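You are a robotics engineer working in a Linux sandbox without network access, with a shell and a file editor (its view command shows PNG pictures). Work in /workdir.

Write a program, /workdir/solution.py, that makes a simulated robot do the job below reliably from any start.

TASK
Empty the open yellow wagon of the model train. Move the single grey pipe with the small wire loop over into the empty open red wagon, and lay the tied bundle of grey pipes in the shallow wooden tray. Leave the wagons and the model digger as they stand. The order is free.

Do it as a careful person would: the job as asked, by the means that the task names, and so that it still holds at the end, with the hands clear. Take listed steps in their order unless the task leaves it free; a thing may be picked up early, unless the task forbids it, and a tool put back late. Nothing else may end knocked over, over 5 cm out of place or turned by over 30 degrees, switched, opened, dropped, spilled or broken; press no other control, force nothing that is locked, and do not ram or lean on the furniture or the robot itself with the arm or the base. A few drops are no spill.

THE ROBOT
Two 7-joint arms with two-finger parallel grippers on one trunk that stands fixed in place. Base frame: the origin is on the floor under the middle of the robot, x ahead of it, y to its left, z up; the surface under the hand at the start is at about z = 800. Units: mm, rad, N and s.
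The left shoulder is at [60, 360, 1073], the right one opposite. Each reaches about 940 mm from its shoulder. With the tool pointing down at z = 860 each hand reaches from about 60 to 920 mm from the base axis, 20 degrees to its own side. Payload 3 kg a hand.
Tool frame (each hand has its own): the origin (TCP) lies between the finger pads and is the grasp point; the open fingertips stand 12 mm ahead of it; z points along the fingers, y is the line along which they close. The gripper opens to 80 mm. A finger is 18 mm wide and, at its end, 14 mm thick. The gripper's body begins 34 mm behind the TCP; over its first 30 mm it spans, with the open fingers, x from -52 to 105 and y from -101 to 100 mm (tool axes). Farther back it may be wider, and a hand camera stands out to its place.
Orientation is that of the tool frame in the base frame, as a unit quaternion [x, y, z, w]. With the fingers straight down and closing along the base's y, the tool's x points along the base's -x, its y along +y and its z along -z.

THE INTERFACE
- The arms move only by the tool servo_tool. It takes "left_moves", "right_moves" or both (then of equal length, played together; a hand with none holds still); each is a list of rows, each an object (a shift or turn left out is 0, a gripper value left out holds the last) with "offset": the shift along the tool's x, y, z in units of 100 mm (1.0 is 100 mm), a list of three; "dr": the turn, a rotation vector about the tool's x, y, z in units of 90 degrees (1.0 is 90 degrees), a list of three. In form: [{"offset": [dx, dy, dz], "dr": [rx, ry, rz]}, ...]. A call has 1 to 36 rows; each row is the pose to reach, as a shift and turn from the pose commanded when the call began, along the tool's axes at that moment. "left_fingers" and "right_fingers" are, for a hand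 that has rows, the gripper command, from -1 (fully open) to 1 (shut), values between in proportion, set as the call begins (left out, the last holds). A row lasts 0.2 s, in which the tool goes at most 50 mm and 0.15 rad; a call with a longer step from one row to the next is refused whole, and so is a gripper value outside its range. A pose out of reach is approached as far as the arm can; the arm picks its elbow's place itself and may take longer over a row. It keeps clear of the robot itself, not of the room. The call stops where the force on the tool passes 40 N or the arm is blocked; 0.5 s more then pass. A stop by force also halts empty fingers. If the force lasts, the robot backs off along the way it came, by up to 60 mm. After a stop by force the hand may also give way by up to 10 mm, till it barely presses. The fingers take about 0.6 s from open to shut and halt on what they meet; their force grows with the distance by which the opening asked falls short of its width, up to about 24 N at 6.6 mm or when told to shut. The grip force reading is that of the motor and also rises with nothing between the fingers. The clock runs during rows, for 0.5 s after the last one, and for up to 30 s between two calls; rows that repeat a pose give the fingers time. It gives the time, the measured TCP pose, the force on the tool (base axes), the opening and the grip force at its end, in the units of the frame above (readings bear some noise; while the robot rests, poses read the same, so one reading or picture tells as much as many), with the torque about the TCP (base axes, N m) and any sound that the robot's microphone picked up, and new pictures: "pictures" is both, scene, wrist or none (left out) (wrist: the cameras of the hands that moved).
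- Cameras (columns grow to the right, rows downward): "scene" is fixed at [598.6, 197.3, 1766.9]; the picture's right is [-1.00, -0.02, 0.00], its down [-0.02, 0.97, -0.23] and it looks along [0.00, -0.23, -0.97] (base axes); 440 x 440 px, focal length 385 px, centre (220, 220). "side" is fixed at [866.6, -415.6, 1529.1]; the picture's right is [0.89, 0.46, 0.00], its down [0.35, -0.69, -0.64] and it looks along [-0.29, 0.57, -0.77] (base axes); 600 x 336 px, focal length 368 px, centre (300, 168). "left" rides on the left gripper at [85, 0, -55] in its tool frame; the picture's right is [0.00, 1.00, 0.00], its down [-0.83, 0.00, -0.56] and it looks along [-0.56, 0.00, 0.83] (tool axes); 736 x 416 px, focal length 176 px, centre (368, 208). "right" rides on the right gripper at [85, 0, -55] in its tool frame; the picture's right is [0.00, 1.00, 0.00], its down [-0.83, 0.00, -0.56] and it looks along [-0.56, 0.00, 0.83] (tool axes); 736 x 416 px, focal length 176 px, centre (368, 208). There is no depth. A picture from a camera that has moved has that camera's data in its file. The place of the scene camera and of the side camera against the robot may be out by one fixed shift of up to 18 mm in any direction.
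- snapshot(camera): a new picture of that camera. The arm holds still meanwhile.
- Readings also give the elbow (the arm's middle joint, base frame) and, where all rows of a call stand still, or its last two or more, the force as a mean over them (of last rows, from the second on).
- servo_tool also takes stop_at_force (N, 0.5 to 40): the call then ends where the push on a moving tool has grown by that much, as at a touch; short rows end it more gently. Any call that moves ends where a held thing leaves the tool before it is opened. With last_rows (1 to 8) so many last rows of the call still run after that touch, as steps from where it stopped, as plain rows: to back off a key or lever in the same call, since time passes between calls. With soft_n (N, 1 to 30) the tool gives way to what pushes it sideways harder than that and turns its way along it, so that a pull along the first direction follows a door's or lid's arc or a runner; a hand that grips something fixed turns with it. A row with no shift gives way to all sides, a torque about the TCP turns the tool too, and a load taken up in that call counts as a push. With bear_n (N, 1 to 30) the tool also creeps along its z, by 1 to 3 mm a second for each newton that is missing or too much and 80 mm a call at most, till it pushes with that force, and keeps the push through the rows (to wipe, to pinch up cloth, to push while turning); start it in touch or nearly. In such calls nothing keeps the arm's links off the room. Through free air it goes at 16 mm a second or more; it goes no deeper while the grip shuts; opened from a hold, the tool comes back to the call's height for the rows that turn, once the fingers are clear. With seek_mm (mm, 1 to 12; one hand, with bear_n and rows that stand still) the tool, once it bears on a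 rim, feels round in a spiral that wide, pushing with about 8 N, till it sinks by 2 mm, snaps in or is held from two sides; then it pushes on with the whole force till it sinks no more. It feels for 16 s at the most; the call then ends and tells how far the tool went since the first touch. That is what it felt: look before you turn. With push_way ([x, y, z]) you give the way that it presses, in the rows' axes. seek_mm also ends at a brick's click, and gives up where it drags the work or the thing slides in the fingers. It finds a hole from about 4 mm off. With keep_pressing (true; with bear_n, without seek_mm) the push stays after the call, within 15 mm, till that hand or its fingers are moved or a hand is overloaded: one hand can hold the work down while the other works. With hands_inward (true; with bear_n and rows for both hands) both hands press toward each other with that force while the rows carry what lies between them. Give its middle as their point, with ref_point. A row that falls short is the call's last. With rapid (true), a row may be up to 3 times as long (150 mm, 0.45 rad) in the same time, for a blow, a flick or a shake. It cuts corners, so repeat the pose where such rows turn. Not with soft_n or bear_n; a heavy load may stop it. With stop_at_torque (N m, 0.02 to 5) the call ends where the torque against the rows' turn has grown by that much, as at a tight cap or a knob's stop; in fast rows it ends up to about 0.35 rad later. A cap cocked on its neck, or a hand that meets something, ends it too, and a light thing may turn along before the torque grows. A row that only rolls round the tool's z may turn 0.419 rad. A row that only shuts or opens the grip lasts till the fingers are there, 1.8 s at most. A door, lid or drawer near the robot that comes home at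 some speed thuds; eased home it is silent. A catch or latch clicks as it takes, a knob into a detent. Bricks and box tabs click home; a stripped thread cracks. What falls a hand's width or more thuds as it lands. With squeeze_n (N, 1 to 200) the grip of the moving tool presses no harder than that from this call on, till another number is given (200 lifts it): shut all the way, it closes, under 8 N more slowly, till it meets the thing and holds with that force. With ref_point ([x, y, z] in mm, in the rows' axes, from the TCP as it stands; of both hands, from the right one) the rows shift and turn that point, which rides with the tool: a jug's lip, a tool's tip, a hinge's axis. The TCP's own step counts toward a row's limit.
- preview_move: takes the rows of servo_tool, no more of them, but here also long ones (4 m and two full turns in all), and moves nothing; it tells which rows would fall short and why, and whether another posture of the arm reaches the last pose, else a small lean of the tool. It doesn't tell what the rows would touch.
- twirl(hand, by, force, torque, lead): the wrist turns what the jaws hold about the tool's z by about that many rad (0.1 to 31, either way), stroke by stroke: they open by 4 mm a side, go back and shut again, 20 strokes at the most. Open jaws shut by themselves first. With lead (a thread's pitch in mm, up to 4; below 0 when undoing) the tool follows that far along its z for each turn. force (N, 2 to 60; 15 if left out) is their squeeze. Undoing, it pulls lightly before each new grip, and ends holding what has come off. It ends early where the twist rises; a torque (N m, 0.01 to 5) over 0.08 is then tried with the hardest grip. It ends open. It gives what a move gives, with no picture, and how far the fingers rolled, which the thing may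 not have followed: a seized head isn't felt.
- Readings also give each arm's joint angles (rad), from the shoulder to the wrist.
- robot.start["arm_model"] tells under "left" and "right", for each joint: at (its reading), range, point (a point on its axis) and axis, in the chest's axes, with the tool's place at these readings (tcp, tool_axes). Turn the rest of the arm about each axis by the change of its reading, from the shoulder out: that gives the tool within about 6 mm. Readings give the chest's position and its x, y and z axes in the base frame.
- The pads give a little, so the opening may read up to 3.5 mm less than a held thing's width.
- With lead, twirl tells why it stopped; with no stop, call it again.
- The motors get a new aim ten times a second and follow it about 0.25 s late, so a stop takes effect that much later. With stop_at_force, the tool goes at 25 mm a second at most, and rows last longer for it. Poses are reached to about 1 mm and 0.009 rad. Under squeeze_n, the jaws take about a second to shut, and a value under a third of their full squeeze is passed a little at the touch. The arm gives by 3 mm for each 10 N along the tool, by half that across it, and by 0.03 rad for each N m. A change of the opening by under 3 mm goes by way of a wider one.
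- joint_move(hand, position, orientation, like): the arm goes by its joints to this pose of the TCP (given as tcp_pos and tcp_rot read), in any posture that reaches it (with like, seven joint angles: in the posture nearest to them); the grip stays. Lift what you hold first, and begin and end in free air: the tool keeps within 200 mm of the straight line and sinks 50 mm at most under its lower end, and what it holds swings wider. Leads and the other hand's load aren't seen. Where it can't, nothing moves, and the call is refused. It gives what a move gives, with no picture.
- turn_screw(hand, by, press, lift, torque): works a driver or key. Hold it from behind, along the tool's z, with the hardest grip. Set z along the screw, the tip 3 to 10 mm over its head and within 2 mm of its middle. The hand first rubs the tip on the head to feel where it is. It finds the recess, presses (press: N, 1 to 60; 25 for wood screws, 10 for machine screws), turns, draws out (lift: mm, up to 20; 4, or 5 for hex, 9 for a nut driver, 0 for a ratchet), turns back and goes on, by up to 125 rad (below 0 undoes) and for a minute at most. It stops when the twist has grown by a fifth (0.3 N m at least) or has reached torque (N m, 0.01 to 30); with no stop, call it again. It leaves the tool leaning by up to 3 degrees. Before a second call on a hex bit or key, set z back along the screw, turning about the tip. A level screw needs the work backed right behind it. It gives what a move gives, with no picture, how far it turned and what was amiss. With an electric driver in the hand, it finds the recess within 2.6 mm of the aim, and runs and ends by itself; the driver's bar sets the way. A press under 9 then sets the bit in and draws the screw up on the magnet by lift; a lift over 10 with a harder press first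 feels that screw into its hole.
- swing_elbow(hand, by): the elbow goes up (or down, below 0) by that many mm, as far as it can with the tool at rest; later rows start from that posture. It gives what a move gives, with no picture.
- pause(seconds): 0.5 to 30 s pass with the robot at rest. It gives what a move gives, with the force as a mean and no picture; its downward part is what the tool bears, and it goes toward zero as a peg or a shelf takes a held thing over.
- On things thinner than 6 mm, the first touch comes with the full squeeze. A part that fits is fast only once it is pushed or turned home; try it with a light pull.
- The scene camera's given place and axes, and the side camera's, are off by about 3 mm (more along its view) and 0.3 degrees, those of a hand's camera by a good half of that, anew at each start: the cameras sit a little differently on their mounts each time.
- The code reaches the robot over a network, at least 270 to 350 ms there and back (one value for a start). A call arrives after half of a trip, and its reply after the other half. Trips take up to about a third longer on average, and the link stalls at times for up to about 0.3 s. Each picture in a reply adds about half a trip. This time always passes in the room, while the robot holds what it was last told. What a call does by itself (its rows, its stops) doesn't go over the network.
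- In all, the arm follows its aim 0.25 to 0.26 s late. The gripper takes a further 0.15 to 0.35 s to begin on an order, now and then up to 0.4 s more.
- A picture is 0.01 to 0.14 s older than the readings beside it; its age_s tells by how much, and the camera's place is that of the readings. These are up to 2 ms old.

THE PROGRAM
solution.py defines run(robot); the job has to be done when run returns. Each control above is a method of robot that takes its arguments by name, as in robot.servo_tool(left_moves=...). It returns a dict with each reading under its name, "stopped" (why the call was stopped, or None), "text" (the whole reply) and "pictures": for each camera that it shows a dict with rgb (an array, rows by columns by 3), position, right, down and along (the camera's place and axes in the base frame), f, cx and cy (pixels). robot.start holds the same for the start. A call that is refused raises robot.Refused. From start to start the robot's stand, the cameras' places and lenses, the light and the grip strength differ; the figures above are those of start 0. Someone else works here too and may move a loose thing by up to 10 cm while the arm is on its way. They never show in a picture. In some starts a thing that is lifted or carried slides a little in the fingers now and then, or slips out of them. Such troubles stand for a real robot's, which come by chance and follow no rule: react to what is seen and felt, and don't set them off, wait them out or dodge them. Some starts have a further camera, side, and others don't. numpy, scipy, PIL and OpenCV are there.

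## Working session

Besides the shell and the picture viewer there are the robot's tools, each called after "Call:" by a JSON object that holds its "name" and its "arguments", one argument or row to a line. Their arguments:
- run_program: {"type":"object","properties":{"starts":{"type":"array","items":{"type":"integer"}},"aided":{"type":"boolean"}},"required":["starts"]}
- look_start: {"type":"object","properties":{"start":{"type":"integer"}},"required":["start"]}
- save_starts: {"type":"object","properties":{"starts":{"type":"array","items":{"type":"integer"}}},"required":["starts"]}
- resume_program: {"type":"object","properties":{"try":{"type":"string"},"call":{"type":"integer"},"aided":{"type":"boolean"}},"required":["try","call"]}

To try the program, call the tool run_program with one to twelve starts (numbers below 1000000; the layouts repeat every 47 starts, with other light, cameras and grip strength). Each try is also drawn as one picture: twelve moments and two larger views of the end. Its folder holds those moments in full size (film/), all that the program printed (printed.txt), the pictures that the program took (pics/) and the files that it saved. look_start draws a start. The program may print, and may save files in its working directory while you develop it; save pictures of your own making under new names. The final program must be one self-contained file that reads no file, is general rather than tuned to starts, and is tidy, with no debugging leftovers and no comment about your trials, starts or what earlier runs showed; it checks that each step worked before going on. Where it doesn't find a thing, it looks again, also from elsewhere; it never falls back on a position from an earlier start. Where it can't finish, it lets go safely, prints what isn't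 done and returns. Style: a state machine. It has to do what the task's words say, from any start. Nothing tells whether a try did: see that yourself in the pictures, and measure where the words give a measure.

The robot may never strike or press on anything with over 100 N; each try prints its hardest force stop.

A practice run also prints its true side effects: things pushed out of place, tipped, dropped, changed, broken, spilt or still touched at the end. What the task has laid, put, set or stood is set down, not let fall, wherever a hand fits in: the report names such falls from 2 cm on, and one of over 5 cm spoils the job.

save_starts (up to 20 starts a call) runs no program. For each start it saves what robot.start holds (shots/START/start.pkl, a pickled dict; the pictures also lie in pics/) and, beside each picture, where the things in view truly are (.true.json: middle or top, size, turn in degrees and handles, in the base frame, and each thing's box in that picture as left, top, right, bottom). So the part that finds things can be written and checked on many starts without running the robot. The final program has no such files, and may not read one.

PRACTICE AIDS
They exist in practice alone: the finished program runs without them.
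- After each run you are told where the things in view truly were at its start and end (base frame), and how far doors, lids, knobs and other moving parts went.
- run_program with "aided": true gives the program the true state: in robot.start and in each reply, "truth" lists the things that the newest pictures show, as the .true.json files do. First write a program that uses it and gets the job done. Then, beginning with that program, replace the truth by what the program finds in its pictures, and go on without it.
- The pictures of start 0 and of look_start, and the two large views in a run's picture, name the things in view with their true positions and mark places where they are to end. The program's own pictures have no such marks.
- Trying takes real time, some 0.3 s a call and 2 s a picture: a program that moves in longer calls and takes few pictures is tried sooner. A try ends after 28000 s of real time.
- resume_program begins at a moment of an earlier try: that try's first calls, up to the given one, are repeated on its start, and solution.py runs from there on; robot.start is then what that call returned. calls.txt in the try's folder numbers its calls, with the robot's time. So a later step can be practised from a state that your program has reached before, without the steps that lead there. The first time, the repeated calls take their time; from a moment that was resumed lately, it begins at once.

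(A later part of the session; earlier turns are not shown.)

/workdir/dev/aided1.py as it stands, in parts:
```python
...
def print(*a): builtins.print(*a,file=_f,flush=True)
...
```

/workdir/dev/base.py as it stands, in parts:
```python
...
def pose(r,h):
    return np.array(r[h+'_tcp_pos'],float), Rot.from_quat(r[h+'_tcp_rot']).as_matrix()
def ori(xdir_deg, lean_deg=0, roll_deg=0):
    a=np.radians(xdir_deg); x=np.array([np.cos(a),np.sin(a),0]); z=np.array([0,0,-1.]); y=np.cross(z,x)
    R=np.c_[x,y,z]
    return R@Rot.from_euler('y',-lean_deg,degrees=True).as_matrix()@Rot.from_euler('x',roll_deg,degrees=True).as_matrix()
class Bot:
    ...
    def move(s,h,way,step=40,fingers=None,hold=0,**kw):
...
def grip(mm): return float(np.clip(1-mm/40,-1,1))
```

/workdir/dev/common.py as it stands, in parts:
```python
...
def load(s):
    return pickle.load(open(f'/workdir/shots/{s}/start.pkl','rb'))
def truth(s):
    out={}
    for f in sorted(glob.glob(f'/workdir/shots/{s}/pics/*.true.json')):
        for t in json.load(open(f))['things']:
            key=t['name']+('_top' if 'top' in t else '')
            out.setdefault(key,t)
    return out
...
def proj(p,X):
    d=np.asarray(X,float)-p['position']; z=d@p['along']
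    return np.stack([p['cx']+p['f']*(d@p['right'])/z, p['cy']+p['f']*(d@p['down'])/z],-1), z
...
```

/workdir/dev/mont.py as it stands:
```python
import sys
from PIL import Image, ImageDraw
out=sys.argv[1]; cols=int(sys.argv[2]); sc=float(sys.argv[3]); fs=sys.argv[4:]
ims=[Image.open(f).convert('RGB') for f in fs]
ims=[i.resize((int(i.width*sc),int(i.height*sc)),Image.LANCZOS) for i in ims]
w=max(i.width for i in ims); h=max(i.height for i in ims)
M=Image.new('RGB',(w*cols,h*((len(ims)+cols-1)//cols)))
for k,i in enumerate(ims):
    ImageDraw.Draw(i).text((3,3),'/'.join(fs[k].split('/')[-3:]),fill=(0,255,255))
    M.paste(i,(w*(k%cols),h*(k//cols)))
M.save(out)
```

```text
truly, at the start (base frame, mm): pipe with the small wire loop middle [713.0, 195.0, 871.0], turned -90.0 degrees; red wagon bed top [694.0, -126.0, 852.0], turned -90.0 degrees; tied bundle of pipes middle [677.0, 183.0, 872.0], turned -90.0 degrees; pipe tray top [450.0, -150.0, 803.0], turned -90.0 degrees; bucket link middle [720.0, -110.0, 1012.0], turned to 0.0 degrees (shut 0.0, open 80.0); servo push rod middle [750.0, -132.0, 1043.0], turned to 0.0 degrees (shut 0.0, open 80.0); bucket rocker middle [732.0, -113.0, 1019.0], turned to -0.0 degrees (shut 0.0, open 80.0); lifting hook middle [708.0, -107.0, 983.0], turned to -0.0 degrees (shut 0.0, open 70.0); digger coupler middle [727.0, -111.0, 996.0], turned to -0.0 degrees (shut 0.0, open 22.0); digger stick middle [771.0, -123.0, 1053.0], turned to -0.0 degrees (shut 0.0, open 28.0); brown digger bucket middle [731.0, -113.0, 969.0], turned -117.0 degrees; digger boom middle [817.0, -134.0, 991.0], turned to 20.0 degrees (shut 0.0, open 24.0); yellow wagon middle [694.0, 178.0, 840.0], turned -90.0 degrees; red wagon middle [694.0, -125.0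, 840.0], turned -90.0 degrees; model yard hut middle [791.0, 214.0, 875.0], turned -90.0 degrees; red wagon first wheelset middle [694.0, -241.0, 823.0], turned to 0.0 degrees (shut 0.0, open 360.0)
truly, at the end (base frame, mm): pipe with the small wire loop middle [723.0, 195.0, 869.0], turned -91.0 degrees; red wagon bed top [694.0, -126.0, 852.0], turned -90.0 degrees; tied bundle of pipes middle [678.0, 184.0, 911.0], turned -90.0 degrees; pipe tray top [450.0, -150.0, 803.0], turned -90.0 degrees; yellow wagon middle [694.0, 178.0, 840.0], turned -90.0 degrees; model yard hut middle [791.0, 214.0, 875.0], turned -90.0 degrees; yellow wagon first wheelset middle [694.0, 62.0, 823.0], turned to 0.2 degrees (shut 0.0, open 360.0); model goods shed middle [855.0, 149.0, 884.0], turned -90.0 degrees; brown digger bucket middle [731.0, -113.0, 969.0], turned -117.0 degrees; digger coupler middle [727.0, -111.0, 996.0], turned to -0.0 degrees (shut 0.0, open 22.0); bucket link middle [720.0, -110.0, 1012.0], turned to 0.0 degrees (shut 0.0, open 80.0); bucket rocker middle [732.0, -113.0, 1019.0], turned to -0.0 degrees (shut 0.0, open 80.0); red wagon middle [694.0, -125.0, 840.0], turned -90.0 degrees; servo push rod middle [750.0, -132.0, 1043.0], turned to 0.0 degrees (shut 0.0, open 80.0); digger stick middle [771.0, -123.0, 1053.0], turned to -0.0 degrees (shut 0.0, open 28.0); digger boom middle [817.0, -134.0, 991.0], turned to 20.0 degrees (shut 0.0, open 24.0)
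truly, parts that move: bucket link turns from 0 (shut) to 80 (open) degrees: 0 at the start, 0 to 0 on the way, 0 at the end; servo push rod turns from 0 (shut) to 80 (open) degrees: 0 at the start, 0 to 0 on the way, 0 at the end; bucket rocker turns from 0 (shut) to 80 (open) degrees: -0 at the start, -0 to -0 on the way, -0 at the end; lifting hook turns from 0 (shut) to 70 (open) degrees: -0 at the start, -0 to -0 on the way, -0 at the end; digger coupler turns from 0 (shut) to 22 (open) degrees: -0 at the start, -0 to -0 on the way, -0 at the end; digger stick turns from 0 (shut) to 28 (open) degrees: -0 at the start, -0 to -0 on the way, -0 at the end; digger boom turns from 0 (shut) to 24 (open) degrees: 20 at the start, 20 to 20 on the way, 20 at the end; red wagon first wheelset turns from 0 (shut) to 360 (open) degrees: 0 at the start, 0 to 0 on the way, 0 at the end
Traceback (most recent call last):
  File "solution.py", line 64, in run
    t=C('pipe tray')
  File "solution.py", line 44, in <lambda>
    C=lambda n: np.array(K[n]['centre'])
                         ~^^^
KeyError: 'pipe tray'

start 11: the program crashed; ended at 17 s after 8 calls; force stops 0; side effects: pipe bundle is still touched; picture: runs/005_start11/film.png
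truly, at the start (base frame, mm): pipe with the small wire loop middle [663.0, 195.0, 871.0], turned -90.0 degrees; red wagon bed top [644.0, -126.0, 852.0], turned -90.0 degrees; tied bundle of pipes middle [627.0, 183.0, 872.0], turned -90.0 degrees; pipe tray top [400.0, -150.0, 803.0], turned -90.0 degrees; servo push rod middle [700.0, -132.0, 1043.0], turned to 0.0 degrees (shut 0.0, open 80.0); bucket link middle [670.0, -110.0, 1012.0], turned to 0.0 degrees (shut 0.0, open 80.0); bucket rocker middle [682.0, -113.0, 1019.0], turned to -0.0 degrees (shut 0.0, open 80.0); servo horn middle [721.0, -136.0, 1061.0], turned to -0.0 degrees (shut 0.0, open 80.0); digger stick middle [721.0, -123.0, 1053.0], turned to -0.0 degrees (shut 0.0, open 28.0); digger coupler middle [677.0, -111.0, 996.0], turned to -0.0 degrees (shut 0.0, open 22.0); lifting hook middle [658.0, -107.0, 983.0], turned to -0.0 degrees (shut 0.0, open 70.0); brown digger bucket middle [681.0, -113.0, 969.0], turned -117.0 degrees; digger boom middle [767.0, -134.0, 991.0], turned to 20.0 degrees (shut 0.0, open 24.0); yellow wagon middle [644.0, 178.0, 840.0], turned -90.0 degrees; red wagon middle [644.0, -125.0, 840.0], turned -90.0 degrees; model yard hut middle [741.0, 214.0, 875.0], turned -90.0 degrees
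truly, at the end (base frame, mm): pipe with the small wire loop middle [663.0, 195.0, 871.0], turned -90.0 degrees; red wagon bed top [644.0, -126.0, 852.0], turned -90.0 degrees; tied bundle of pipes middle [628.0, 184.0, 912.0], turned -90.0 degrees; pipe tray top [400.0, -150.0, 803.0], turned -90.0 degrees; yellow wagon middle [644.0, 178.0, 840.0], turned -90.0 degrees; model yard hut middle [741.0, 214.0, 875.0], turned -90.0 degrees; yellow wagon first wheelset middle [644.0, 63.0, 823.0], turned to -1.8 degrees (shut 0.0, open 360.0); yellow wagon coupling loop middle [644.0, 32.0, 833.0], turned to -0.0 degrees (shut 0.0, open 50.0); model goods shed middle [805.0, 149.0, 884.0], turned -90.0 degrees; brown digger bucket middle [681.0, -113.0, 969.0], turned -117.0 degrees; digger coupler middle [677.0, -111.0, 996.0], turned to -0.0 degrees (shut 0.0, open 22.0); bucket link middle [670.0, -110.0, 1012.0], turned to 0.0 degrees (shut 0.0, open 80.0); bucket rocker middle [682.0, -113.0, 1019.0], turned to -0.0 degrees (shut 0.0, open 80.0); red wagon middle [644.0, -125.0, 840.0], turned -90.0 degrees; servo push rod middle [700.0, -132.0, 1043.0], turned to 0.0 degrees (shut 0.0, open 80.0); digger stick middle [721.0, -123.0, 1053.0], turned to -0.0 degrees (shut 0.0, open 28.0)
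truly, parts that move: servo push rod turns from 0 (shut) to 80 (open) degrees: 0 at the start, 0 to 0 on the way, 0 at the end; bucket link turns from 0 (shut) to 80 (open) degrees: 0 at the start, 0 to 0 on the way, 0 at the end; bucket rocker turns from 0 (shut) to 80 (open) degrees: -0 at the start, -0 to -0 on the way, -0 at the end; servo horn turns from 0 (shut) to 80 (open) degrees: -0 at the start, -0 to -0 on the way, -0 at the end; digger stick turns from 0 (shut) to 28 (open) degrees: -0 at the start, -0 to -0 on the way, -0 at the end; digger coupler turns from 0 (shut) to 22 (open) degrees: -0 at the start, -0 to -0 on the way, -0 at the end; lifting hook turns from 0 (shut) to 70 (open) degrees: -0 at the start, -0 to -0 on the way, -0 at the end; digger boom turns from 0 (shut) to 24 (open) degrees: 20 at the start, 20 to 20 on the way, 20 at the end
Traceback (most recent call last):
  File "solution.py", line 64, in run
    t=C('pipe tray')
  File "solution.py", line 44, in <lambda>
    C=lambda n: np.array(K[n]['centre'])
                         ~^^^
KeyError: 'pipe tray'

start 12: the program ran to its end; ended at 61 s after 26 calls; force stops 0; side effects: none; picture: runs/005_start12/film.png
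truly, at the start (base frame, mm): pipe with the small wire loop middle [763.0, 245.0, 871.0], turned -90.0 degrees; red wagon bed top [744.0, -76.0, 852.0], turned -90.0 degrees; tied bundle of pipes middle [727.0, 233.0, 872.0], turned -90.0 degrees; pipe tray top [500.0, -100.0, 803.0], turned -90.0 degrees; bucket link middle [770.0, -60.0, 1012.0], turned to 0.0 degrees (shut 0.0, open 80.0); servo push rod middle [800.0, -82.0, 1043.0], turned to 0.0 degrees (shut 0.0, open 80.0); bucket rocker middle [782.0, -63.0, 1019.0], turned to -0.0 degrees (shut 0.0, open 80.0); lifting hook middle [758.0, -57.0, 983.0], turned to -0.0 degrees (shut 0.0, open 70.0); digger coupler middle [777.0, -61.0, 996.0], turned to -0.0 degrees (shut 0.0, open 22.0); brown digger bucket middle [781.0, -63.0, 969.0], turned -117.0 degrees; digger stick middle [821.0, -73.0, 1053.0], turned to -0.0 degrees (shut 0.0, open 28.0); digger boom middle [867.0, -84.0, 991.0], turned to 20.0 degrees (shut 0.0, open 24.0); red wagon middle [744.0, -75.0, 840.0], turned -90.0 degrees; red wagon coupling loop middle [744.0, -222.0, 833.0], turned to -0.0 degrees (shut 0.0, open 50.0); yellow wagon middle [744.0, 228.0, 840.0], turned -90.0 degrees; digger cab middle [919.0, -101.0, 904.0], turned to -0.0 degrees (shut 0.0, open 60.0)
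truly, at the end (base frame, mm): pipe with the small wire loop middle [737.0, -65.0, 871.0], turned -90.0 degrees; red wagon bed top [744.0, -76.0, 852.0], turned -90.0 degrees; tied bundle of pipes middle [508.0, -101.0, 824.0], turned -90.0 degrees; pipe tray top [500.0, -100.0, 803.0], turned -90.0 degrees; yellow wagon middle [744.0, 228.0, 840.0], turned -90.0 degrees; yellow wagon second wheelset middle [744.0, 164.0, 823.0], turned to 1.9 degrees (shut 0.0, open 360.0); yellow wagon first wheelset middle [744.0, 112.0, 823.0], turned to 1.9 degrees (shut 0.0, open 360.0); yellow wagon third wheelset middle [744.0, 288.0, 823.0], turned to 1.9 degrees (shut 0.0, open 360.0); yellow wagon coupling loop middle [744.0, 81.0, 833.0], turned to -0.0 degrees (shut 0.0, open 50.0); yellow wagon fourth wheelset middle [744.0, 340.0, 823.0], turned to 1.9 degrees (shut 0.0, open 360.0); red wagon fourth wheelset middle [744.0, 38.0, 823.0], turned to -0.6 degrees (shut 0.0, open 360.0); lifting hook middle [758.0, -57.0, 983.0], turned to -0.0 degrees (shut 0.0, open 70.0); bucket link middle [770.0, -60.0, 1012.0], turned to 0.0 degrees (shut 0.0, open 80.0); digger coupler middle [777.0, -61.0, 996.0], turned to -0.0 degrees (shut 0.0, open 22.0); brown digger bucket middle [781.0, -63.0, 969.0], turned -117.0 degrees; pipe tray middle [500.0, -100.0, 810.0], turned -90.0 degrees
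truly, parts that move: bucket link turns from 0 (shut) to 80 (open) degrees: 0 at the start, 0 to 0 on the way, 0 at the end; servo push rod turns from 0 (shut) to 80 (open) degrees: 0 at the start, 0 to 0 on the way, 0 at the end; bucket rocker turns from 0 (shut) to 80 (open) degrees: -0 at the start, -0 to -0 on the way, -0 at the end; lifting hook turns from 0 (shut) to 70 (open) degrees: -0 at the start, -0 to -0 on the way, -0 at the end; digger coupler turns from 0 (shut) to 22 (open) degrees: -0 at the start, -0 to -0 on the way, -0 at the end; digger stick turns from 0 (shut) to 28 (open) degrees: -0 at the start, -0 to -0 on the way, -0 at the end; digger boom turns from 0 (shut) to 24 (open) degrees: 20 at the start, 20 to 20 on the way, 20 at the end; red wagon coupling loop turns from 0 (shut) to 50 (open) degrees: -0 at the start, -0 to -0 on the way, -0 at the end
```

```bash
cd /workdir; sed 's/ q \[.*//; s/ T \[[^]]*\]//' runs/005_start7/out.txt | cut -c1-170 | sed -n 4,32p; P=runs/005_start7/pics; ls $P/*left.png | tr '\n' ' '; python3 dev/mont.py dev/m0.png 2 1.0 $(ls $P/*left.png | sed -n 3,8p)
```

```text
   TRUTH yellow wagon [744.0, 178.0, 840.0] -90.0 0 [816.0, 863.0]
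right t 2.3 pos [400.6, -481.3, 1099.6] want [ 400 -480 1100] F [0.9, -0.2, 0.0] open 79.9 0.1 stop None
left t 4.1 pos [479.1, 149.7, 1118.5] want [ 480  150 1120] F [-0.2, 0.2, -1.5] open 79.8 0.0 stop None
   TRUTH pipe tray [500.0, -150.0, 810.0] -90.0 0 [800.0, 820.0]
   TRUTH model yard hut [841.0, 214.0, 875.0] -90.0 0 [844.0, 907.0]
left t 7.8 pos [727.7, 182.9, 1011.0] want [ 727.  183. 1010.] F [0.5, 0.9, 0.5] open 79.8 0.1 stop None
   TRUTH model goods shed [905.0, 149.0, 884.0] -90.0 0 [844.0, 925.0]
left t 9.4 pos [728.5, 184.7, 925.4] want [727. 183. 925.] F [-0.4, -0.1, 0.9] open 36.2 0.1 stop None
   TRUTH red wagon [744.0, -125.0, 840.0] -90.0 0 [816.0, 863.0]
left t 10.7 pos [725.5, 183.4, 904.6] want [727. 183. 905.] F [0.5, 0.6, 0.3] open 36.2 0.0 stop None
left t 12.4 pos [727.6, 183.3, 886.1] want [727. 183. 887.] F [0.3, -0.2, -0.2] open 36.2 0.1 stop None
left t 14.4 pos [727.1, 182.2, 887.8] want [727. 183. 887.] F [-0.8, -0.3, 1.8] open 19.9 25.1 stop None
left t 16.0 pos [726.4, 181.8, 924.3] want [727. 183. 925.] F [0.2, -0.1, 0.0] open 0.0 18.8 stop None
left t 17.1 pos [726.3, 182.6, 923.8] want [500. -50. 900.] F [-0.3, 0.3, -0.2] open 0.0 18.2 stop stopped in row 1 (left hand): the held thing left the tool; the command
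left t 21.5 pos [500.2, -150.3, 870.8] want [ 500. -150.  870.] F [-0.3, -0.1, 0.1] open 0.0 18.4 stop None
left t 24.1 pos [500.2, -150.2, 830.8] want [ 500. -150.  830.] F [0.6, -0.4, -0.5] open 0.0 19.1 stop None
left t 25.8 pos [500.0, -150.1, 830.5] want [ 500.2 -150.2  830.8] F [-0.1, -0.4, 0.7] open 39.9 0.0 stop None
left t 27.2 pos [499.0, -151.3, 921.3] want [ 500.2 -150.2  920.8] F [0.3, 0.3, -0.1] open 39.9 0.1 stop None
left t 31.4 pos [764.7, 177.3, 980.8] want [763. 175. 980.] F [0.1, 0.6, -0.6] open 39.9 0.1 stop None
left t 33.2 pos [762.8, 261.0, 902.0] want [762.5 265.  905. ] F [-0.6, 0.1, -0.2] open 30.1 0.0 stop None
left t 34.6 pos [762.2, 261.7, 901.1] want [762.5 265.  878. ] F [0.1, -0.3, 0.6] open 30.1 0.0 stop stopped in row 1 (left hand): the force on the tool changed by as muc
left t 36.0 pos [761.5, 261.2, 900.4] want [750.5 265.  878. ] F [0.1, 0.1, 1.4] open 30.1 0.1 stop stopped in row 1 (left hand): the force on the tool changed by as much
left t 37.4 pos [762.2, 260.9, 900.0] want [752.5 265.  868. ] F [-0.3, 0.6, 0.2] open 30.1 0.1 stop stopped in row 1 (left hand): the force on the tool changed by as muc
left t 39.4 pos [761.2, 261.5, 901.2] want [762.2 260.9 900. ] F [0.0, 0.5, -0.3] open 0.0 19.8 stop None
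left t 41.0 pos [763.1, 262.3, 929.4] want [762.2 260.9 930. ] F [-0.6, -0.1, 0.0] open 0.0 19.0 stop None
left t 43.5 pos [737.7, 74.1, 905.6] want [736.  75. 900.] F [2.0, -0.1, 6.6] open 0.0 19.3 stop None
   TRUTH pipe with the small wire loop [761.0, 177.0, 872.0] -89.0 1 [852.0, 892.0]
   TRUTH tied bundle of pipes [724.0, 163.0, 872.0] -89.0 1 [851.0, 893.0]
   TRUTH yellow wagon [743.0, 160.0, 840.0] -90.0 1 [815.0, 865.0]
runs/005_start7/pics/000_left.png runs/005_start7/pics/002_left.png runs/005_start7/pics/003_left.png runs/005_start7/pics/004_left.png runs/005_start7/pics/007_left.png runs/005_start7/pics/010_left.png runs/005_start7/pics/011_left.png runs/005_start7/pics/012_left.png runs/005_start7/pics/014_left.png runs/005_start7/pics/016_left.png runs/005_start7/pics/018_left.png runs/005_start7/pics/019_left.png runs/005_start7/pics/021_left.png runs/005_start7/pics/022_left.png runs/005_start7/pics/023_left.png runs/005_start7/pics/024_left.png runs/005_start7/pics/026_left.png runs/005_start7/pics/027_left.png runs/005_start7/pics/028_left.png runs/005_start7/pics/029_left.png runs/005_start7/pics/031_left.png runs/005_start7/pics/033_left.png 
```

View /workdir/dev/m0.png

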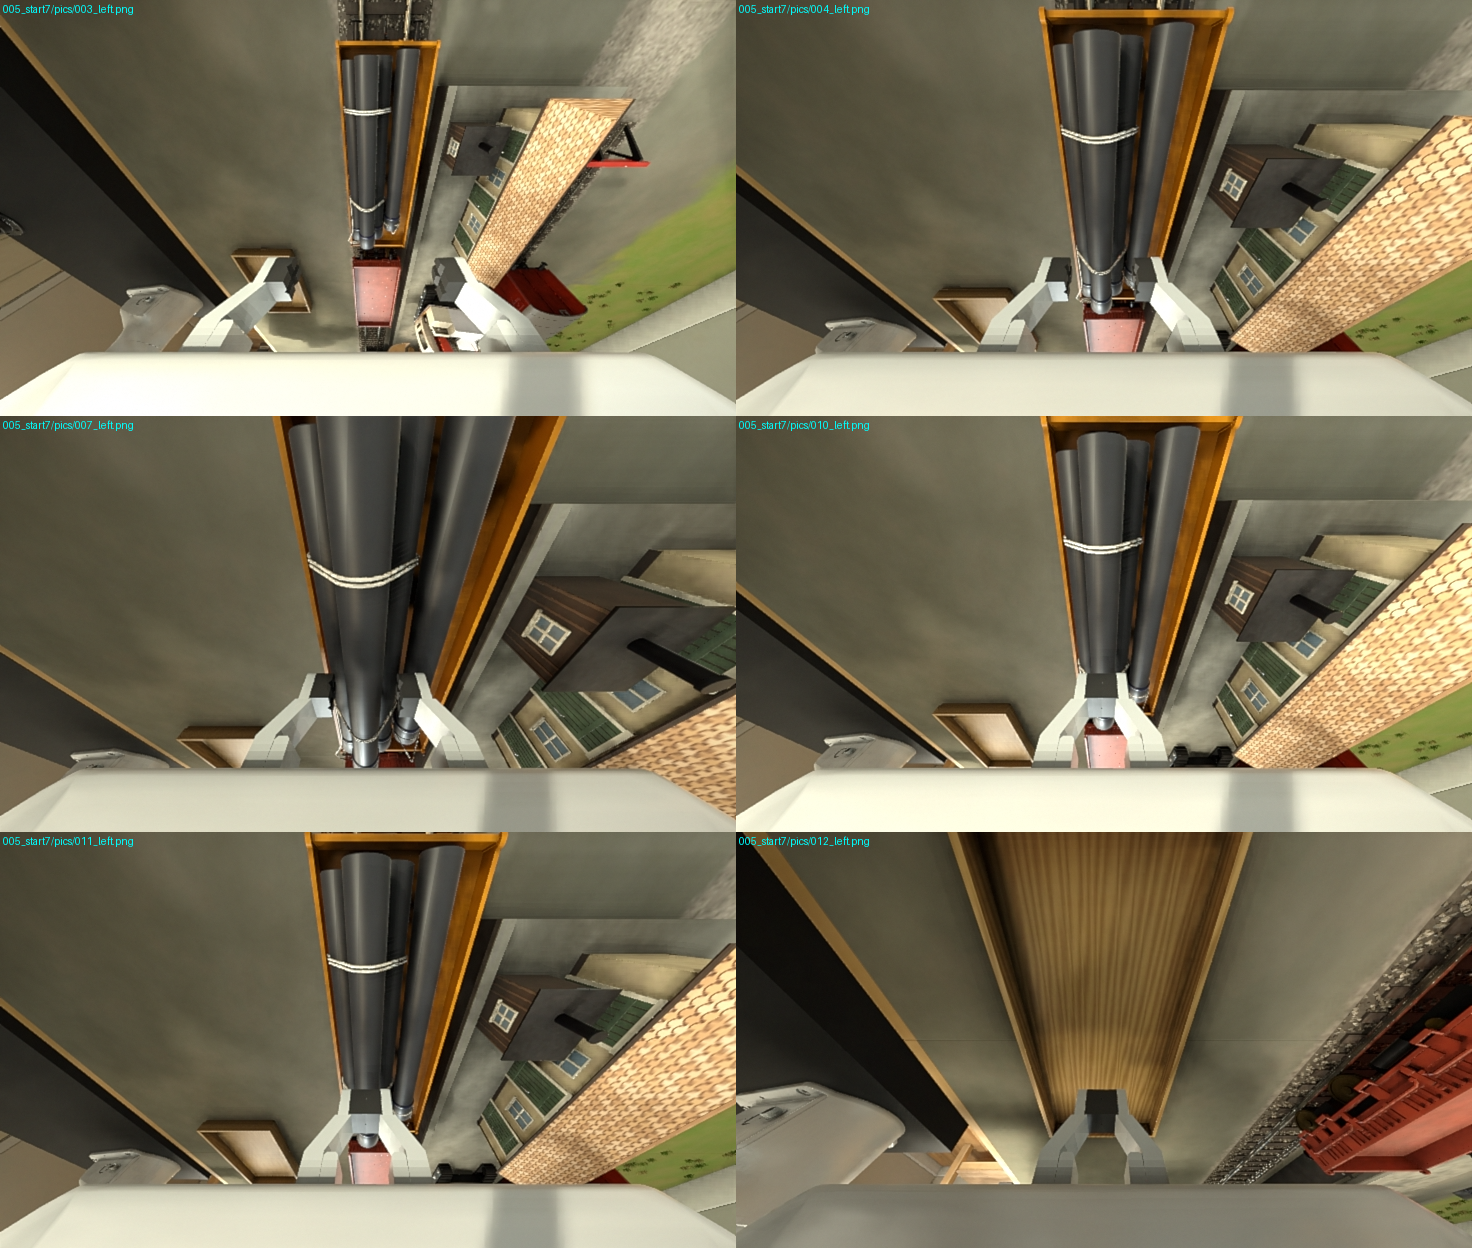

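```bash
cd /workdir; cat > dev/colstat.py <<'E'
import sys; sys.path.insert(0,'dev')
from common import *
import glob
rows=[]
for run in sorted(glob.glob('runs/00[45]_*')):
    L=pickle.load(open(run+'/log.pkl','rb'))
    s=int(run.split('start')[1]); off=np.array(truth(s)['pipe with the small wire loop']['centre'])-[763,245,871]
    for k in (0,1,2):
        p=L[k]['pictures']['left']
        def col(lo,hi):
            X=np.random.uniform(lo,hi,(400,3))+off; uv,z=proj(p,X); u=uv.astype(int)
            ok=(u[:,0]>=0)&(u[:,0]<736)&(u[:,1]>=0)&(u[:,1]<350)
            if ok.sum()<10: return '        -        '
            c=p['rgb'][u[ok,1],u[ok,0]].astype(float)+1
            c=np.log(c)
            a=c[:,0]-c[:,2]-wb[0]+wb[2]; g=c[:,1]-(c[:,0]+c[:,2])/2-(wb[1]-(wb[0]+wb[2])/2)
            return f'{np.exp(np.median(c[:,1])):3.0f} {np.median(a):5.2f}/{np.std(a):.2f} {np.median(g):5.2f}'
        wb=np.log(np.median(p['rgb'][370:410,150:590].reshape(-1,3),0))
        if k==0 and s==0: print('white | pipe | table | ballast | platform | hutroof | yellow | red | tray')
        if k<2: print(f'{s:2d}',k,np.exp(wb).astype(int),'|'.join([col((721,195,890),(733,270,890)),col((560,100,800),(660,350,800)),col((730,380,812),(760,450,812)),col((815,90,844),(860,200,844)),col((826,245,890),(838,280,890)),col((777,150,853),(783,330,853)),col((725,-150,852),(760,0,852)),col((460,-180,803),(540,-60,803))]))
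E
python3 dev/colstat.py
```

```text
white | pipe | table | ballast | platform | hutroof | yellow | red | tray
 0 0 [194 181 169]  56 -0.10/0.03 -0.02| 85  0.11/0.02  0.05| 48  0.04/0.07  0.01|107  0.01/0.05  0.02| 49 -0.00/0.09 -0.01| 49 -0.08/0.09 -0.03| 87  0.02/0.30  0.01| 92  0.76/0.11  0.14
 0 1 [231 223 209]  62 -0.06/0.07 -0.03| 84  0.17/0.02  0.04| 44  0.19/0.02 -0.01|109  0.05/0.03  0.02| 48  0.02/0.06 -0.02| 60  1.74/0.44  0.35|146  0.28/0.06 -0.16|133  0.02/0.22 -0.01
 1 0 [187 184 176]  59 -0.10/0.02 -0.01| 85  0.11/0.02  0.05| 46  0.01/0.04 -0.00|104  0.01/0.12  0.02| 47 -0.01/0.03 -0.02| 53 -0.09/0.04 -0.03| 98  0.01/0.31  0.01| 89  0.77/0.07  0.15
 1 1 [208 211 203]  61 -0.06/0.04 -0.02| 85  0.17/0.02  0.04| 39  0.19/0.02 -0.00|101  0.04/0.02  0.02| 44  0.02/0.04 -0.01| 52  1.55/0.44  0.28|134  0.29/0.06 -0.16|127 -0.06/0.12 -0.01
10 0 [223 209 191]  52 -0.06/0.03 -0.01| 80  0.20/0.06  0.05| 49  0.10/0.23  0.00|103 -0.00/0.01  0.02| 44 -0.01/0.24 -0.01| 48  0.33/0.38 -0.03| 85  0.69/0.31 -0.18| 86  0.86/0.10  0.15
10 1 [235 228 214]  57  0.01/0.04 -0.02| 79  0.30/0.05  0.05| 42  0.27/0.02  0.00|106  0.07/0.03  0.02| 46  0.07/0.07 -0.01| 54  1.56/0.53  0.26|144  0.28/0.05 -0.17|125  0.05/0.18  0.01
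11 0 [234 230 225]  54 -0.07/0.02 -0.02| 75  0.14/0.02  0.05| 46  0.15/0.07  0.01|104  0.02/0.02  0.02| 46  0.00/0.02 -0.02| 44  0.03/0.24 -0.03| 92  0.72/0.07 -0.19| 89  0.80/0.07  0.14
11 1 [206 208 206]  51 -0.04/0.04 -0.03| 69  0.19/0.02  0.05| 42  0.20/0.02 -0.01|102  0.05/0.01  0.02| 44  0.02/0.02 -0.02| 46  1.69/0.40  0.28|135  0.28/0.05 -0.17| 91 -0.00/0.17 -0.00
12 0 [209 211 198]  77 -0.12/0.02 -0.02|102  0.08/0.02  0.04| 58  0.04/0.03  0.01|130 -0.03/0.20  0.02| 61 -0.04/0.01  0.00| 86 -0.12/0.03 -0.01| 73  0.01/0.24  0.01|107  0.72/0.06  0.13
12 1 [235 245 239]  73 -0.04/0.03 -0.03| 93  0.18/0.02  0.04| 49  0.21/0.02  0.00|120  0.04/0.01  0.02| 56  0.02/0.02 -0.01| 57  1.13/0.60  0.11|161  0.27/0.05 -0.17|118 -0.02/0.12  0.01
 2 0 [231 220 211]  54 -0.05/0.04 -0.04| 71  0.17/0.03  0.04| 41  0.19/0.25 -0.00| 94  0.04/0.01  0.02| 40  0.02/0.05 -0.03| 47  0.12/0.15 -0.06| 80  0.74/0.23 -0.20| 85  0.80/0.06  0.13
 2 1 [237 229 223]  57 -0.03/0.04 -0.04| 80  0.20/0.03  0.04| 48  0.22/0.03 -0.02|108  0.06/0.02  0.01| 47  0.05/0.06 -0.04| 49  1.85/0.33  0.36|140  0.32/0.05 -0.17|135 -0.04/0.13 -0.01
 3 0 [235 229 221]  64 -0.10/0.02 -0.02| 94  0.13/0.03  0.05| 84  0.05/0.06  0.01|119 -0.00/0.02  0.02| 51 -0.02/0.01 -0.02| 58  0.01/0.13 -0.07| 61  0.08/0.30 -0.01|107  0.77/0.05  0.14
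 3 1 [235 235 231]  64 -0.03/0.03 -0.03| 86  0.18/0.02  0.04| 51  0.19/0.03 -0.00|114  0.05/0.02  0.02| 52  0.02/0.02 -0.02| 60  1.54/0.40  0.25|148  0.28/0.05 -0.17|144 -0.05/0.15 -0.01
 4 0 [248 244 236]  60 -0.09/0.03 -0.02| 96  0.13/0.02  0.04| 57  0.05/0.08 -0.00|121  0.01/0.02  0.02| 53 -0.02/0.04 -0.02| 55  0.07/0.23 -0.06|101  0.68/0.34 -0.18| 99  0.79/0.05  0.14
 4 1 [245 247 242]  62 -0.04/0.04 -0.03| 86  0.19/0.02  0.04| 47  0.19/0.04 -0.01|116  0.05/0.02  0.02| 49  0.03/0.02 -0.02| 58  1.51/0.39  0.24|155  0.29/0.05 -0.17|132 -0.05/0.17 -0.01
 5 0 [198 189 186]  40 -0.09/0.03 -0.02| 57  0.14/0.03  0.05| 33  0.14/0.10  0.01| 79  0.01/0.02  0.02| 35 -0.01/0.03 -0.02| 37  0.20/0.24 -0.05| 67  0.75/0.18 -0.22| 64  0.87/0.07  0.14
 5 1 [176 171 171]  39 -0.03/0.04 -0.04| 53  0.20/0.02  0.04| 31  0.21/0.02 -0.01| 78  0.05/0.02  0.02| 33  0.03/0.03 -0.03| 33  1.45/0.62  0.19|104  0.29/0.05 -0.18|114 -0.04/0.14  0.01
 6 0 [208 194 177]  80 -0.10/0.01 -0.01| 92  0.10/0.02  0.04| 60  0.06/0.07  0.01|117 -0.02/0.01  0.02| 52 -0.02/0.13 -0.00| 60  0.03/0.17 -0.03| 93  0.03/0.26  0.01| 95  0.75/0.07  0.14
 6 1 [223 214 203]  53 -0.03/0.04 -0.02| 79  0.21/0.02  0.05| 39  0.23/0.03  0.00|104  0.05/0.02  0.02| 45  0.04/0.05 -0.02| 57  1.86/0.48  0.40|136  0.31/0.05 -0.17|116  0.05/0.23  0.01
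 7 0 [234 227 201]  91 -0.06/0.02 -0.01|107  0.11/0.02  0.05| 62  0.05/0.03 -0.00|134  0.02/0.01  0.02| 59  0.03/0.10 -0.01| 73  0.28/0.31 -0.04|138  0.02/0.27  0.01|115  0.75/0.06  0.14
 7 1 [254 254 239]  73  0.02/0.04 -0.00|102  0.21/0.02  0.06| 58  0.25/0.03  0.02|134  0.11/0.02  0.04| 61  0.10/0.05  0.00| 78  1.73/0.29  0.37|173  0.35/0.05 -0.14|160  0.00/0.16  0.01
 8 0 [235 236 227]  54 -0.10/0.03 -0.01| 77  0.13/0.03  0.05| 45  0.14/0.28  0.02|107 -0.01/0.01  0.02| 46 -0.01/0.04 -0.01| 59  0.37/0.51  0.01| 89  0.68/0.24 -0.19| 96  0.78/0.06  0.14
 8 1 [209 217 213]  46 -0.06/0.04 -0.01| 73  0.19/0.03  0.05| 36  0.21/0.03  0.01|100  0.05/0.01  0.02| 43  0.02/0.05 -0.01| 45  1.89/0.49  0.40|133  0.29/0.05 -0.17|113  0.03/0.24  0.01
 9 0 [247 235 220]  62 -0.08/0.02 -0.02| 92  0.24/0.02  0.05| 67  0.07/0.07  0.00|118  0.01/0.02  0.02| 50  0.00/0.03 -0.02| 56  0.02/0.14 -0.07| 71  0.10/0.31 -0.01|111  0.85/0.05  0.14
 9 1 [231 226 217]  56 -0.02/0.03 -0.03| 83  0.30/0.02  0.05| 42  0.23/0.20 -0.01|107  0.07/0.02  0.02| 47  0.05/0.05 -0.02| 58  1.78/0.34  0.36|140  0.32/0.05 -0.17|134 -0.02/0.21 -0.01
```

```bash
cd /workdir; cat > dev/aided2_body.py <<'E'
import builtins
_f=open('out.txt','w')
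def print(*a): builtins.print(*a,file=_f,flush=True)
K={}
def upd(r):
    for t in r.get('truth') or []:
        n=t['name']
        if 'top' in t: t=dict(t,centre=t['top'],tilt=0,foot_top_z=0); n+=' top'
        if 'size' in t and 'centre' in t:
            if n in K and (np.linalg.norm(np.array(K[n]['centre'])-t['centre'])>1.5 or abs(K[n]['tilt']-t['tilt'])>1): print('   TRUTH',n,t['centre'],t['yaw'],t['tilt'],t['foot_top_z'],'rel',np.round(np.array(t['centre'])-r['left_tcp_pos']))
            K[n]=t
C=lambda n: np.array(K[n]['centre'])
PIPE='pipe with the small wire loop'; BUN='tied bundle of pipes'; TRAY='pipe tray top'; RED='red wagon bed top'
def run(robot):
    b=Bot(robot); upd(robot.start); LOG=[]
    def mv(way,h='left',tag='',**kw):
        r=b.move(h,way,**kw)
        if r.get('pictures'):
            upd(r); r['tag']=tag; LOG.append(r); pickle.dump(LOG,open('log.pkl','wb'))
        return r
    held=lambda: b.last['left_opening']>10
    p,_=pose(b.last,'right')
    mv([((400,p[1],1100),ori(180)),((400,-480,1100),ori(180))],h='right')
    mv([((450,150,1100),ori(180))],pictures='both',tag='S0',hold=1)
    w=C(RED); x0=w[0]
    for k,dy in enumerate((40,100,200,280)):
        mv([((x0-170,w[1]+dy,1050),ori(180,5))],pictures='wrist',tag=f'S{k+1}',hold=1)
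    for attempt in range(3):
        c=C(BUN); R=ori(90)
        mv([((c[0]-45,c[1],1010),R)],pictures='wrist',tag='BA',hold=1,fingers=-1)
        mv([((c[0]+35,c[1],1010),R)],pictures='wrist',tag='BB',hold=1)
        c=C(BUN)
        mv([((c[0],c[1],935),R)],pictures='wrist',fingers=grip(36),tag='BC',hold=1)
        c=C(BUN)
        if abs(c[2]-872)>3: print('ODD'); return
        mv([((c[0],c[1],905),R)],hold=1)
        mv([((c[0],c[1],887),R)],stop_at_force=3,hold=1)
        mv([((c[0],c[1],887),R)],fingers=1,hold=4,pictures='wrist',tag='Bgrip')
        mv([((c[0],c[1],915),R)],step=8,pictures='wrist',tag='Blift',hold=1)
        t=C(TRAY)
        if held(): mv([((c[0]-100,c[1],915),R),((t[0],t[1]+150,885),R)],step=25,pictures='wrist',tag='Bcarry',hold=1)
        t=C(TRAY)
        if held(): mv([((t[0],t[1],875),R)],step=25,pictures='wrist',tag='Bover',hold=1)
        if held(): mv([((t[0],t[1],830),R)],stop_at_force=2.5,pictures='wrist',tag='Bdown')
        if held(): break
        print('SLIP bundle')
        p,_=pose(b.last,'left'); mv([((p[0],p[1],1000),R)],pictures='both',fingers=-1,tag='Bslip',hold=3)
    p,_=pose(b.last,'left')
    mv([(p,R)],fingers=grip(30),hold=3,pictures='wrist',tag='Bopen')
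    mv([(p+[0,0,30],R),(p+[0,30,140],R)],pictures='wrist',tag='Bafter',step=20,hold=1)
    for attempt in range(3):
        c=C(PIPE)
        mv([((t[0],c[1],1000),ori(90)),((c[0]-45,c[1],1000),ori(90))],pictures='wrist',tag='PA',fingers=-1,hold=1)
        mv([((c[0]+25,c[1],1000),ori(90))],pictures='wrist',tag='PB',hold=1)
        c=C(PIPE); y=c[1]+72; x=c[0]-.5; R=ori(90,12)
        if K[PIPE]['foot_top_z'][0]<849 or K[PIPE]['tilt']%180 in range(3,3) or c[1]<w[1]+290: print('ODD'); return
        mv([((x,y-20,920),ori(90))],pictures='wrist',fingers=grip(30),hold=1,tag='PC')
        mv([((x,y,895),R)],hold=1)
        mv([((x,y,878),R)],stop_at_force=3,hold=1)
        mv([((x0+2,y,878),R)],stop_at_force=3,hold=1,pictures='wrist',tag='Pnudged')
        mv([((x0+5,y,868),R)],stop_at_force=3,hold=1)
        p,_=pose(b.last,'left')
        mv([(p,R)],fingers=1,hold=4,pictures='wrist',tag='Pgrip')
        mv([(p+[0,0,28],R)],step=8,pictures='wrist',tag='Plift',hold=1)
        w=C(RED)
        if held(): mv([((w[0]-8,w[1]+200,896),R)],step=25,pictures='wrist',tag='Pcarry',hold=1)
        w=C(RED)
        if held(): mv([((w[0]-8,w[1]+82,890),R)],step=20,pictures='wrist',tag='Pover',hold=1)
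        if held(): mv([((w[0]-8,w[1]+82,860),R)],stop_at_force=2.5,pictures='wrist',tag='Pdown')
        if held(): break
        print('SLIP pipe')
        p,_=pose(b.last,'left'); mv([(p+[0,5,25],R),((p[0],max(p[1],w[1]+180),1000),R)],pictures='both',tag='Pslip',hold=3)
    p,_=pose(b.last,'left')
    mv([(p,R)],fingers=grip(30),hold=3)
    mv([(p+[0,5,25],R),(p+[0,70,90],R)],step=20,pictures='wrist',tag='Pafter',fingers=None,hold=1)
    mv([((x0-170,w[1]+100,1050),ori(180,5))],pictures='both',fingers=-1,tag='end',hold=1)
E
cat dev/base.py dev/aided2_body.py > solution.py
```

```text
(no output)
```

Call:
{"name": "run_program", "arguments": {
  "starts": [2,3,4,5,7,8,10,11,13,14,15,16],
  "aided": true
}}

```text
start 2: the program ran to its end; ended at 76 s after 33 calls; force stops 0; side effects: none; picture: runs/006_start2/film.png
truly, at the start (base frame, mm): pipe with the small wire loop middle [663.0, 245.0, 871.0], turned -90.0 degrees; red wagon bed top [644.0, -76.0, 852.0], turned -90.0 degrees; tied bundle of pipes middle [627.0, 233.0, 872.0], turned -90.0 degrees; pipe tray top [400.0, -100.0, 803.0], turned -90.0 degrees; servo push rod middle [700.0, -82.0, 1043.0], turned to 0.0 degrees (shut 0.0, open 80.0); servo horn middle [721.0, -86.0, 1061.0], turned to -0.0 degrees (shut 0.0, open 80.0); digger stick middle [721.0, -73.0, 1053.0], turned to -0.0 degrees (shut 0.0, open 28.0); bucket rocker middle [682.0, -63.0, 1019.0], turned to -0.0 degrees (shut 0.0, open 80.0); bucket link middle [670.0, -60.0, 1012.0], turned to 0.0 degrees (shut 0.0, open 80.0); digger coupler middle [677.0, -61.0, 996.0], turned to -0.0 degrees (shut 0.0, open 22.0); lifting hook middle [658.0, -57.0, 983.0], turned to -0.0 degrees (shut 0.0, open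 70.0); brown digger bucket middle [681.0, -63.0, 969.0], turned -117.0 degrees; digger boom middle [767.0, -84.0, 991.0], turned to 20.0 degrees (shut 0.0, open 24.0); red wagon coupling loop middle [644.0, -221.0, 833.0], turned to -0.0 degrees (shut 0.0, open 50.0); red wagon first wheelset middle [644.0, -191.0, 823.0], turned to 0.0 degrees (shut 0.0, open 360.0); red wagon second wheelset middle [644.0, -138.0, 823.0], turned to 0.0 degrees (shut 0.0, open 360.0)
truly, at the end (base frame, mm): pipe with the small wire loop middle [634.0, -65.0, 871.0], turned -90.0 degrees; red wagon bed top [644.0, -76.0, 852.0], turned -90.0 degrees; tied bundle of pipes middle [399.0, -100.0, 824.0], turned -90.0 degrees; pipe tray top [400.0, -100.0, 803.0], turned -90.0 degrees; bucket link middle [670.0, -60.0, 1012.0], turned to 0.0 degrees (shut 0.0, open 80.0); digger coupler middle [677.0, -61.0, 996.0], turned to -0.0 degrees (shut 0.0, open 22.0); bucket rocker middle [682.0, -63.0, 1019.0], turned to -0.0 degrees (shut 0.0, open 80.0); brown digger bucket middle [681.0, -63.0, 969.0], turned -117.0 degrees; servo push rod middle [700.0, -82.0, 1043.0], turned to 0.0 degrees (shut 0.0, open 80.0); digger stick middle [721.0, -73.0, 1053.0], turned to -0.0 degrees (shut 0.0, open 28.0); yellow wagon coupling loop middle [644.0, 82.0, 833.0], turned to -0.0 degrees (shut 0.0, open 50.0); red wagon fourth wheelset middle [644.0, 39.0, 823.0], turned to -3.0 degrees (shut 0.0, open 360.0); pipe tray middle [400.0, -100.0, 810.0], turned -90.0 degrees; red wagon middle [644.0, -74.0, 840.0], turned -90.0 degrees; yellow wagon first wheelset middle [644.0, 113.0, 823.0], turned to -2.0 degrees (shut 0.0, open 360.0); digger boom middle [767.0, -84.0, 991.0], turned to 20.0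 degrees (shut 0.0, open 24.0)
truly, parts that move: servo push rod turns from 0 (shut) to 80 (open) degrees: 0 at the start, 0 to 0 on the way, 0 at the end; servo horn turns from 0 (shut) to 80 (open) degrees: -0 at the start, -0 to -0 on the way, -0 at the end; digger stick turns from 0 (shut) to 28 (open) degrees: -0 at the start, -0 to -0 on the way, -0 at the end; bucket rocker turns from 0 (shut) to 80 (open) degrees: -0 at the start, -0 to -0 on the way, -0 at the end; bucket link turns from 0 (shut) to 80 (open) degrees: 0 at the start, 0 to 0 on the way, 0 at the end; digger coupler turns from 0 (shut) to 22 (open) degrees: -0 at the start, -0 to -0 on the way, -0 at the end; lifting hook turns from 0 (shut) to 70 (open) degrees: -0 at the start, -0 to -0 on the way, -0 at the end; digger boom turns from 0 (shut) to 24 (open) degrees: 20 at the start, 20 to 20 on the way, 20 at the end

start 3: the program ran to its end; ended at 79 s after 33 calls; force stops 0; side effects: none; picture: runs/006_start3/film.png
truly, at the start (base frame, mm): pipe with the small wire loop middle [713.0, 245.0, 871.0], turned -90.0 degrees; red wagon bed top [694.0, -76.0, 852.0], turned -90.0 degrees; tied bundle of pipes middle [677.0, 233.0, 872.0], turned -90.0 degrees; pipe tray top [450.0, -100.0, 803.0], turned -90.0 degrees; bucket link middle [720.0, -60.0, 1012.0], turned to 0.0 degrees (shut 0.0, open 80.0); lifting hook middle [708.0, -57.0, 983.0], turned to -0.0 degrees (shut 0.0, open 70.0); bucket rocker middle [732.0, -63.0, 1019.0], turned to -0.0 degrees (shut 0.0, open 80.0); digger coupler middle [727.0, -61.0, 996.0], turned to -0.0 degrees (shut 0.0, open 22.0); servo push rod middle [750.0, -82.0, 1043.0], turned to 0.0 degrees (shut 0.0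, open 80.0); brown digger bucket middle [731.0, -63.0, 969.0], turned -117.0 degrees; digger stick middle [771.0, -73.0, 1053.0], turned to -0.0 degrees (shut 0.0, open 28.0); yellow wagon middle [694.0, 228.0, 840.0], turned -90.0 degrees; model yard hut middle [791.0, 264.0, 875.0], turned -90.0 degrees; red wagon middle [694.0, -75.0, 840.0], turned -90.0 degrees; digger boom middle [817.0, -84.0, 991.0], turned to 20.0 degrees (shut 0.0, open 24.0); red wagon second wheelset middle [694.0, -138.0, 823.0], turned to 0.0 degrees (shut 0.0, open 360.0)
truly, at the end (base frame, mm): pipe with the small wire loop middle [685.0, -67.0, 871.0], turned -91.0 degrees; red wagon bed top [694.0, -76.0, 852.0], turned -90.0 degrees; tied bundle of pipes middle [450.0, -99.0, 824.0], turned -90.0 degrees; pipe tray top [450.0, -100.0, 803.0], turned -90.0 degrees; bucket link middle [720.0, -60.0, 1012.0], turned to 0.0 degrees (shut 0.0, open 80.0); digger coupler middle [727.0, -61.0, 996.0], turned to -0.0 degrees (shut 0.0, open 22.0); bucket rocker middle [732.0, -63.0, 1019.0], turned to -0.0 degrees (shut 0.0, open 80.0); brown digger bucket middle [731.0, -63.0, 969.0], turned -117.0 degrees; servo push rod middle [750.0, -82.0, 1043.0], turned to 0.0 degrees (shut 0.0, open 80.0); digger stick middle [771.0, -73.0, 1053.0], turned to -0.0 degrees (shut 0.0, open 28.0); yellow wagon coupling loop middle [694.0, 81.0, 833.0], turned to -0.0 degrees (shut 0.0, open 50.0); pipe tray middle [450.0, -100.0, 810.0], turned -90.0 degrees; red wagon middle [694.0, -75.0, 840.0], turned -90.0 degrees; yellow wagon first wheelset middle [694.0, 112.0, 823.0], turned to 1.0 degrees (shut 0.0, open 360.0); digger boom middle [817.0, -84.0, 991.0], turned to 20.0 degrees (shut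 0.0, open 24.0); red wagon second wheelset middle [694.0, -138.0, 823.0], turned to 0.4 degrees (shut 0.0, open 360.0)
truly, parts that move: bucket link turns from 0 (shut) to 80 (open) degrees: 0 at the start, 0 to 0 on the way, 0 at the end; lifting hook turns from 0 (shut) to 70 (open) degrees: -0 at the start, -0 to -0 on the way, -0 at the end; bucket rocker turns from 0 (shut) to 80 (open) degrees: -0 at the start, -0 to -0 on the way, -0 at the end; digger coupler turns from 0 (shut) to 22 (open) degrees: -0 at the start, -0 to -0 on the way, -0 at the end; servo push rod turns from 0 (shut) to 80 (open) degrees: 0 at the start, 0 to 0 on the way, 0 at the end; digger stick turns from 0 (shut) to 28 (open) degrees: -0 at the start, -0 to -0 on the way, -0 at the end; digger boom turns from 0 (shut) to 24 (open) degrees: 20 at the start, 20 to 20 on the way, 20 at the end; red wagon second wheelset turns from 0 (shut) to 360 (open) degrees: 0 at the start, 0 to 0.7 on the way, 0.4 at the end

start 4: the program ran to its end; ended at 77 s after 33 calls; force stops 0; side effects: none; picture: runs/006_start4/film.png
truly, at the start (base frame, mm): pipe with the small wire loop middle [713.0, 195.0, 871.0], turned -90.0 degrees; red wagon bed top [694.0, -126.0, 852.0], turned -90.0 degrees; tied bundle of pipes middle [677.0, 183.0, 872.0], turned -90.0 degrees; pipe tray top [450.0, -150.0, 803.0], turned -90.0 degrees; servo push rod middle [750.0, -132.0, 1043.0], turned to 0.0 degrees (shut 0.0, open 80.0); servo horn middle [771.0, -136.0, 1061.0], turned to -0.0 degrees (shut 0.0, open 80.0); bucket link middle [720.0, -110.0, 1012.0], turned to 0.0 degrees (shut 0.0, open 80.0); bucket rocker middle [732.0, -113.0, 1019.0], turned to -0.0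 degrees (shut 0.0, open 80.0); digger coupler middle [727.0, -111.0, 996.0], turned to -0.0 degrees (shut 0.0, open 22.0); digger stick middle [771.0, -123.0, 1053.0], turned to -0.0 degrees (shut 0.0, open 28.0); lifting hook middle [708.0, -107.0, 983.0], turned to -0.0 degrees (shut 0.0, open 70.0); brown digger bucket middle [731.0, -113.0, 969.0], turned -117.0 degrees; stick push rod middle [806.0, -130.0, 1073.0], turned to 0.0 degrees (shut 0.0, open 80.0); digger boom middle [817.0, -134.0, 991.0], turned to 20.0 degrees (shut 0.0, open 24.0); yellow wagon fourth wheelset middle [694.0, 291.0, 823.0], turned to -0.0 degrees (shut 0.0, open 360.0); red wagon coupling loop middle [694.0, -272.0, 833.0], turned to -0.0 degrees (shut 0.0, open 50.0)
truly, at the end (base frame, mm): pipe with the small wire loop middle [688.0, -117.0, 871.0], turned -90.0 degrees; red wagon bed top [694.0, -128.0, 852.0], turned -90.0 degrees; tied bundle of pipes middle [454.0, -150.0, 824.0], turned -91.0 degrees; pipe tray top [450.0, -150.0, 803.0], turned -90.0 degrees; bucket link middle [720.0, -110.0, 1012.0], turned to 0.0 degrees (shut 0.0, open 80.0); digger coupler middle [727.0, -111.0, 996.0], turned to -0.0 degrees (shut 0.0, open 22.0); bucket rocker middle [732.0, -113.0, 1019.0], turned to -0.0 degrees (shut 0.0, open 80.0); brown digger bucket middle [731.0, -113.0, 969.0], turned -117.0 degrees; servo push rod middle [750.0, -132.0, 1043.0], turned to 0.0 degrees (shut 0.0, open 80.0); digger stick middle [771.0, -123.0, 1053.0], turned to -0.0 degrees (shut 0.0, open 28.0); yellow wagon coupling loop middle [694.0, 31.0, 833.0], turned to -0.0 degrees (shut 0.0, open 50.0); pipe tray middle [450.0, -150.0, 810.0], turned -90.0 degrees; red wagon middle [694.0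, -127.0, 840.0], turned -90.0 degrees; yellow wagon first wheelset middle [694.0, 62.0, 823.0], turned to 1.3 degrees (shut 0.0, open 360.0); digger boom middle [817.0, -134.0, 991.0], turned to 20.0 degrees (shut 0.0, open 24.0); yellow wagon middle [694.0, 178.0, 840.0], turned -90.0 degrees
truly, parts that move: servo push rod turns from 0 (shut) to 80 (open) degrees: 0 at the start, 0 to 0 on the way, 0 at the end; servo horn turns from 0 (shut) to 80 (open) degrees: -0 at the start, -0 to -0 on the way, -0 at the end; bucket link turns from 0 (shut) to 80 (open) degrees: 0 at the start, 0 to 0 on the way, 0 at the end; bucket rocker turns from 0 (shut) to 80 (open) degrees: -0 at the start, -0 to -0 on the way, -0 at the end; digger coupler turns from 0 (shut) to 22 (open) degrees: -0 at the start, -0 to -0 on the way, -0 at the end; digger stick turns from 0 (shut) to 28 (open) degrees: -0 at the start, -0 to -0 on the way, -0 at the end; lifting hook turns from 0 (shut) to 70 (open) degrees: -0 at the start, -0 to -0 on the way, -0 at the end; stick push rod turns from 0 (shut) to 80 (open) degrees: 0 at the start, 0 to 0 on the way, 0 at the end

start 5: the program ran to its end; ended at 78 s after 33 calls; force stops 0; side effects: yellow wagon was pushed out of place; bucket was pushed out of place; red wagon was pushed out of place; locomotive was pushed out of place; picture: runs/006_start5/film.png
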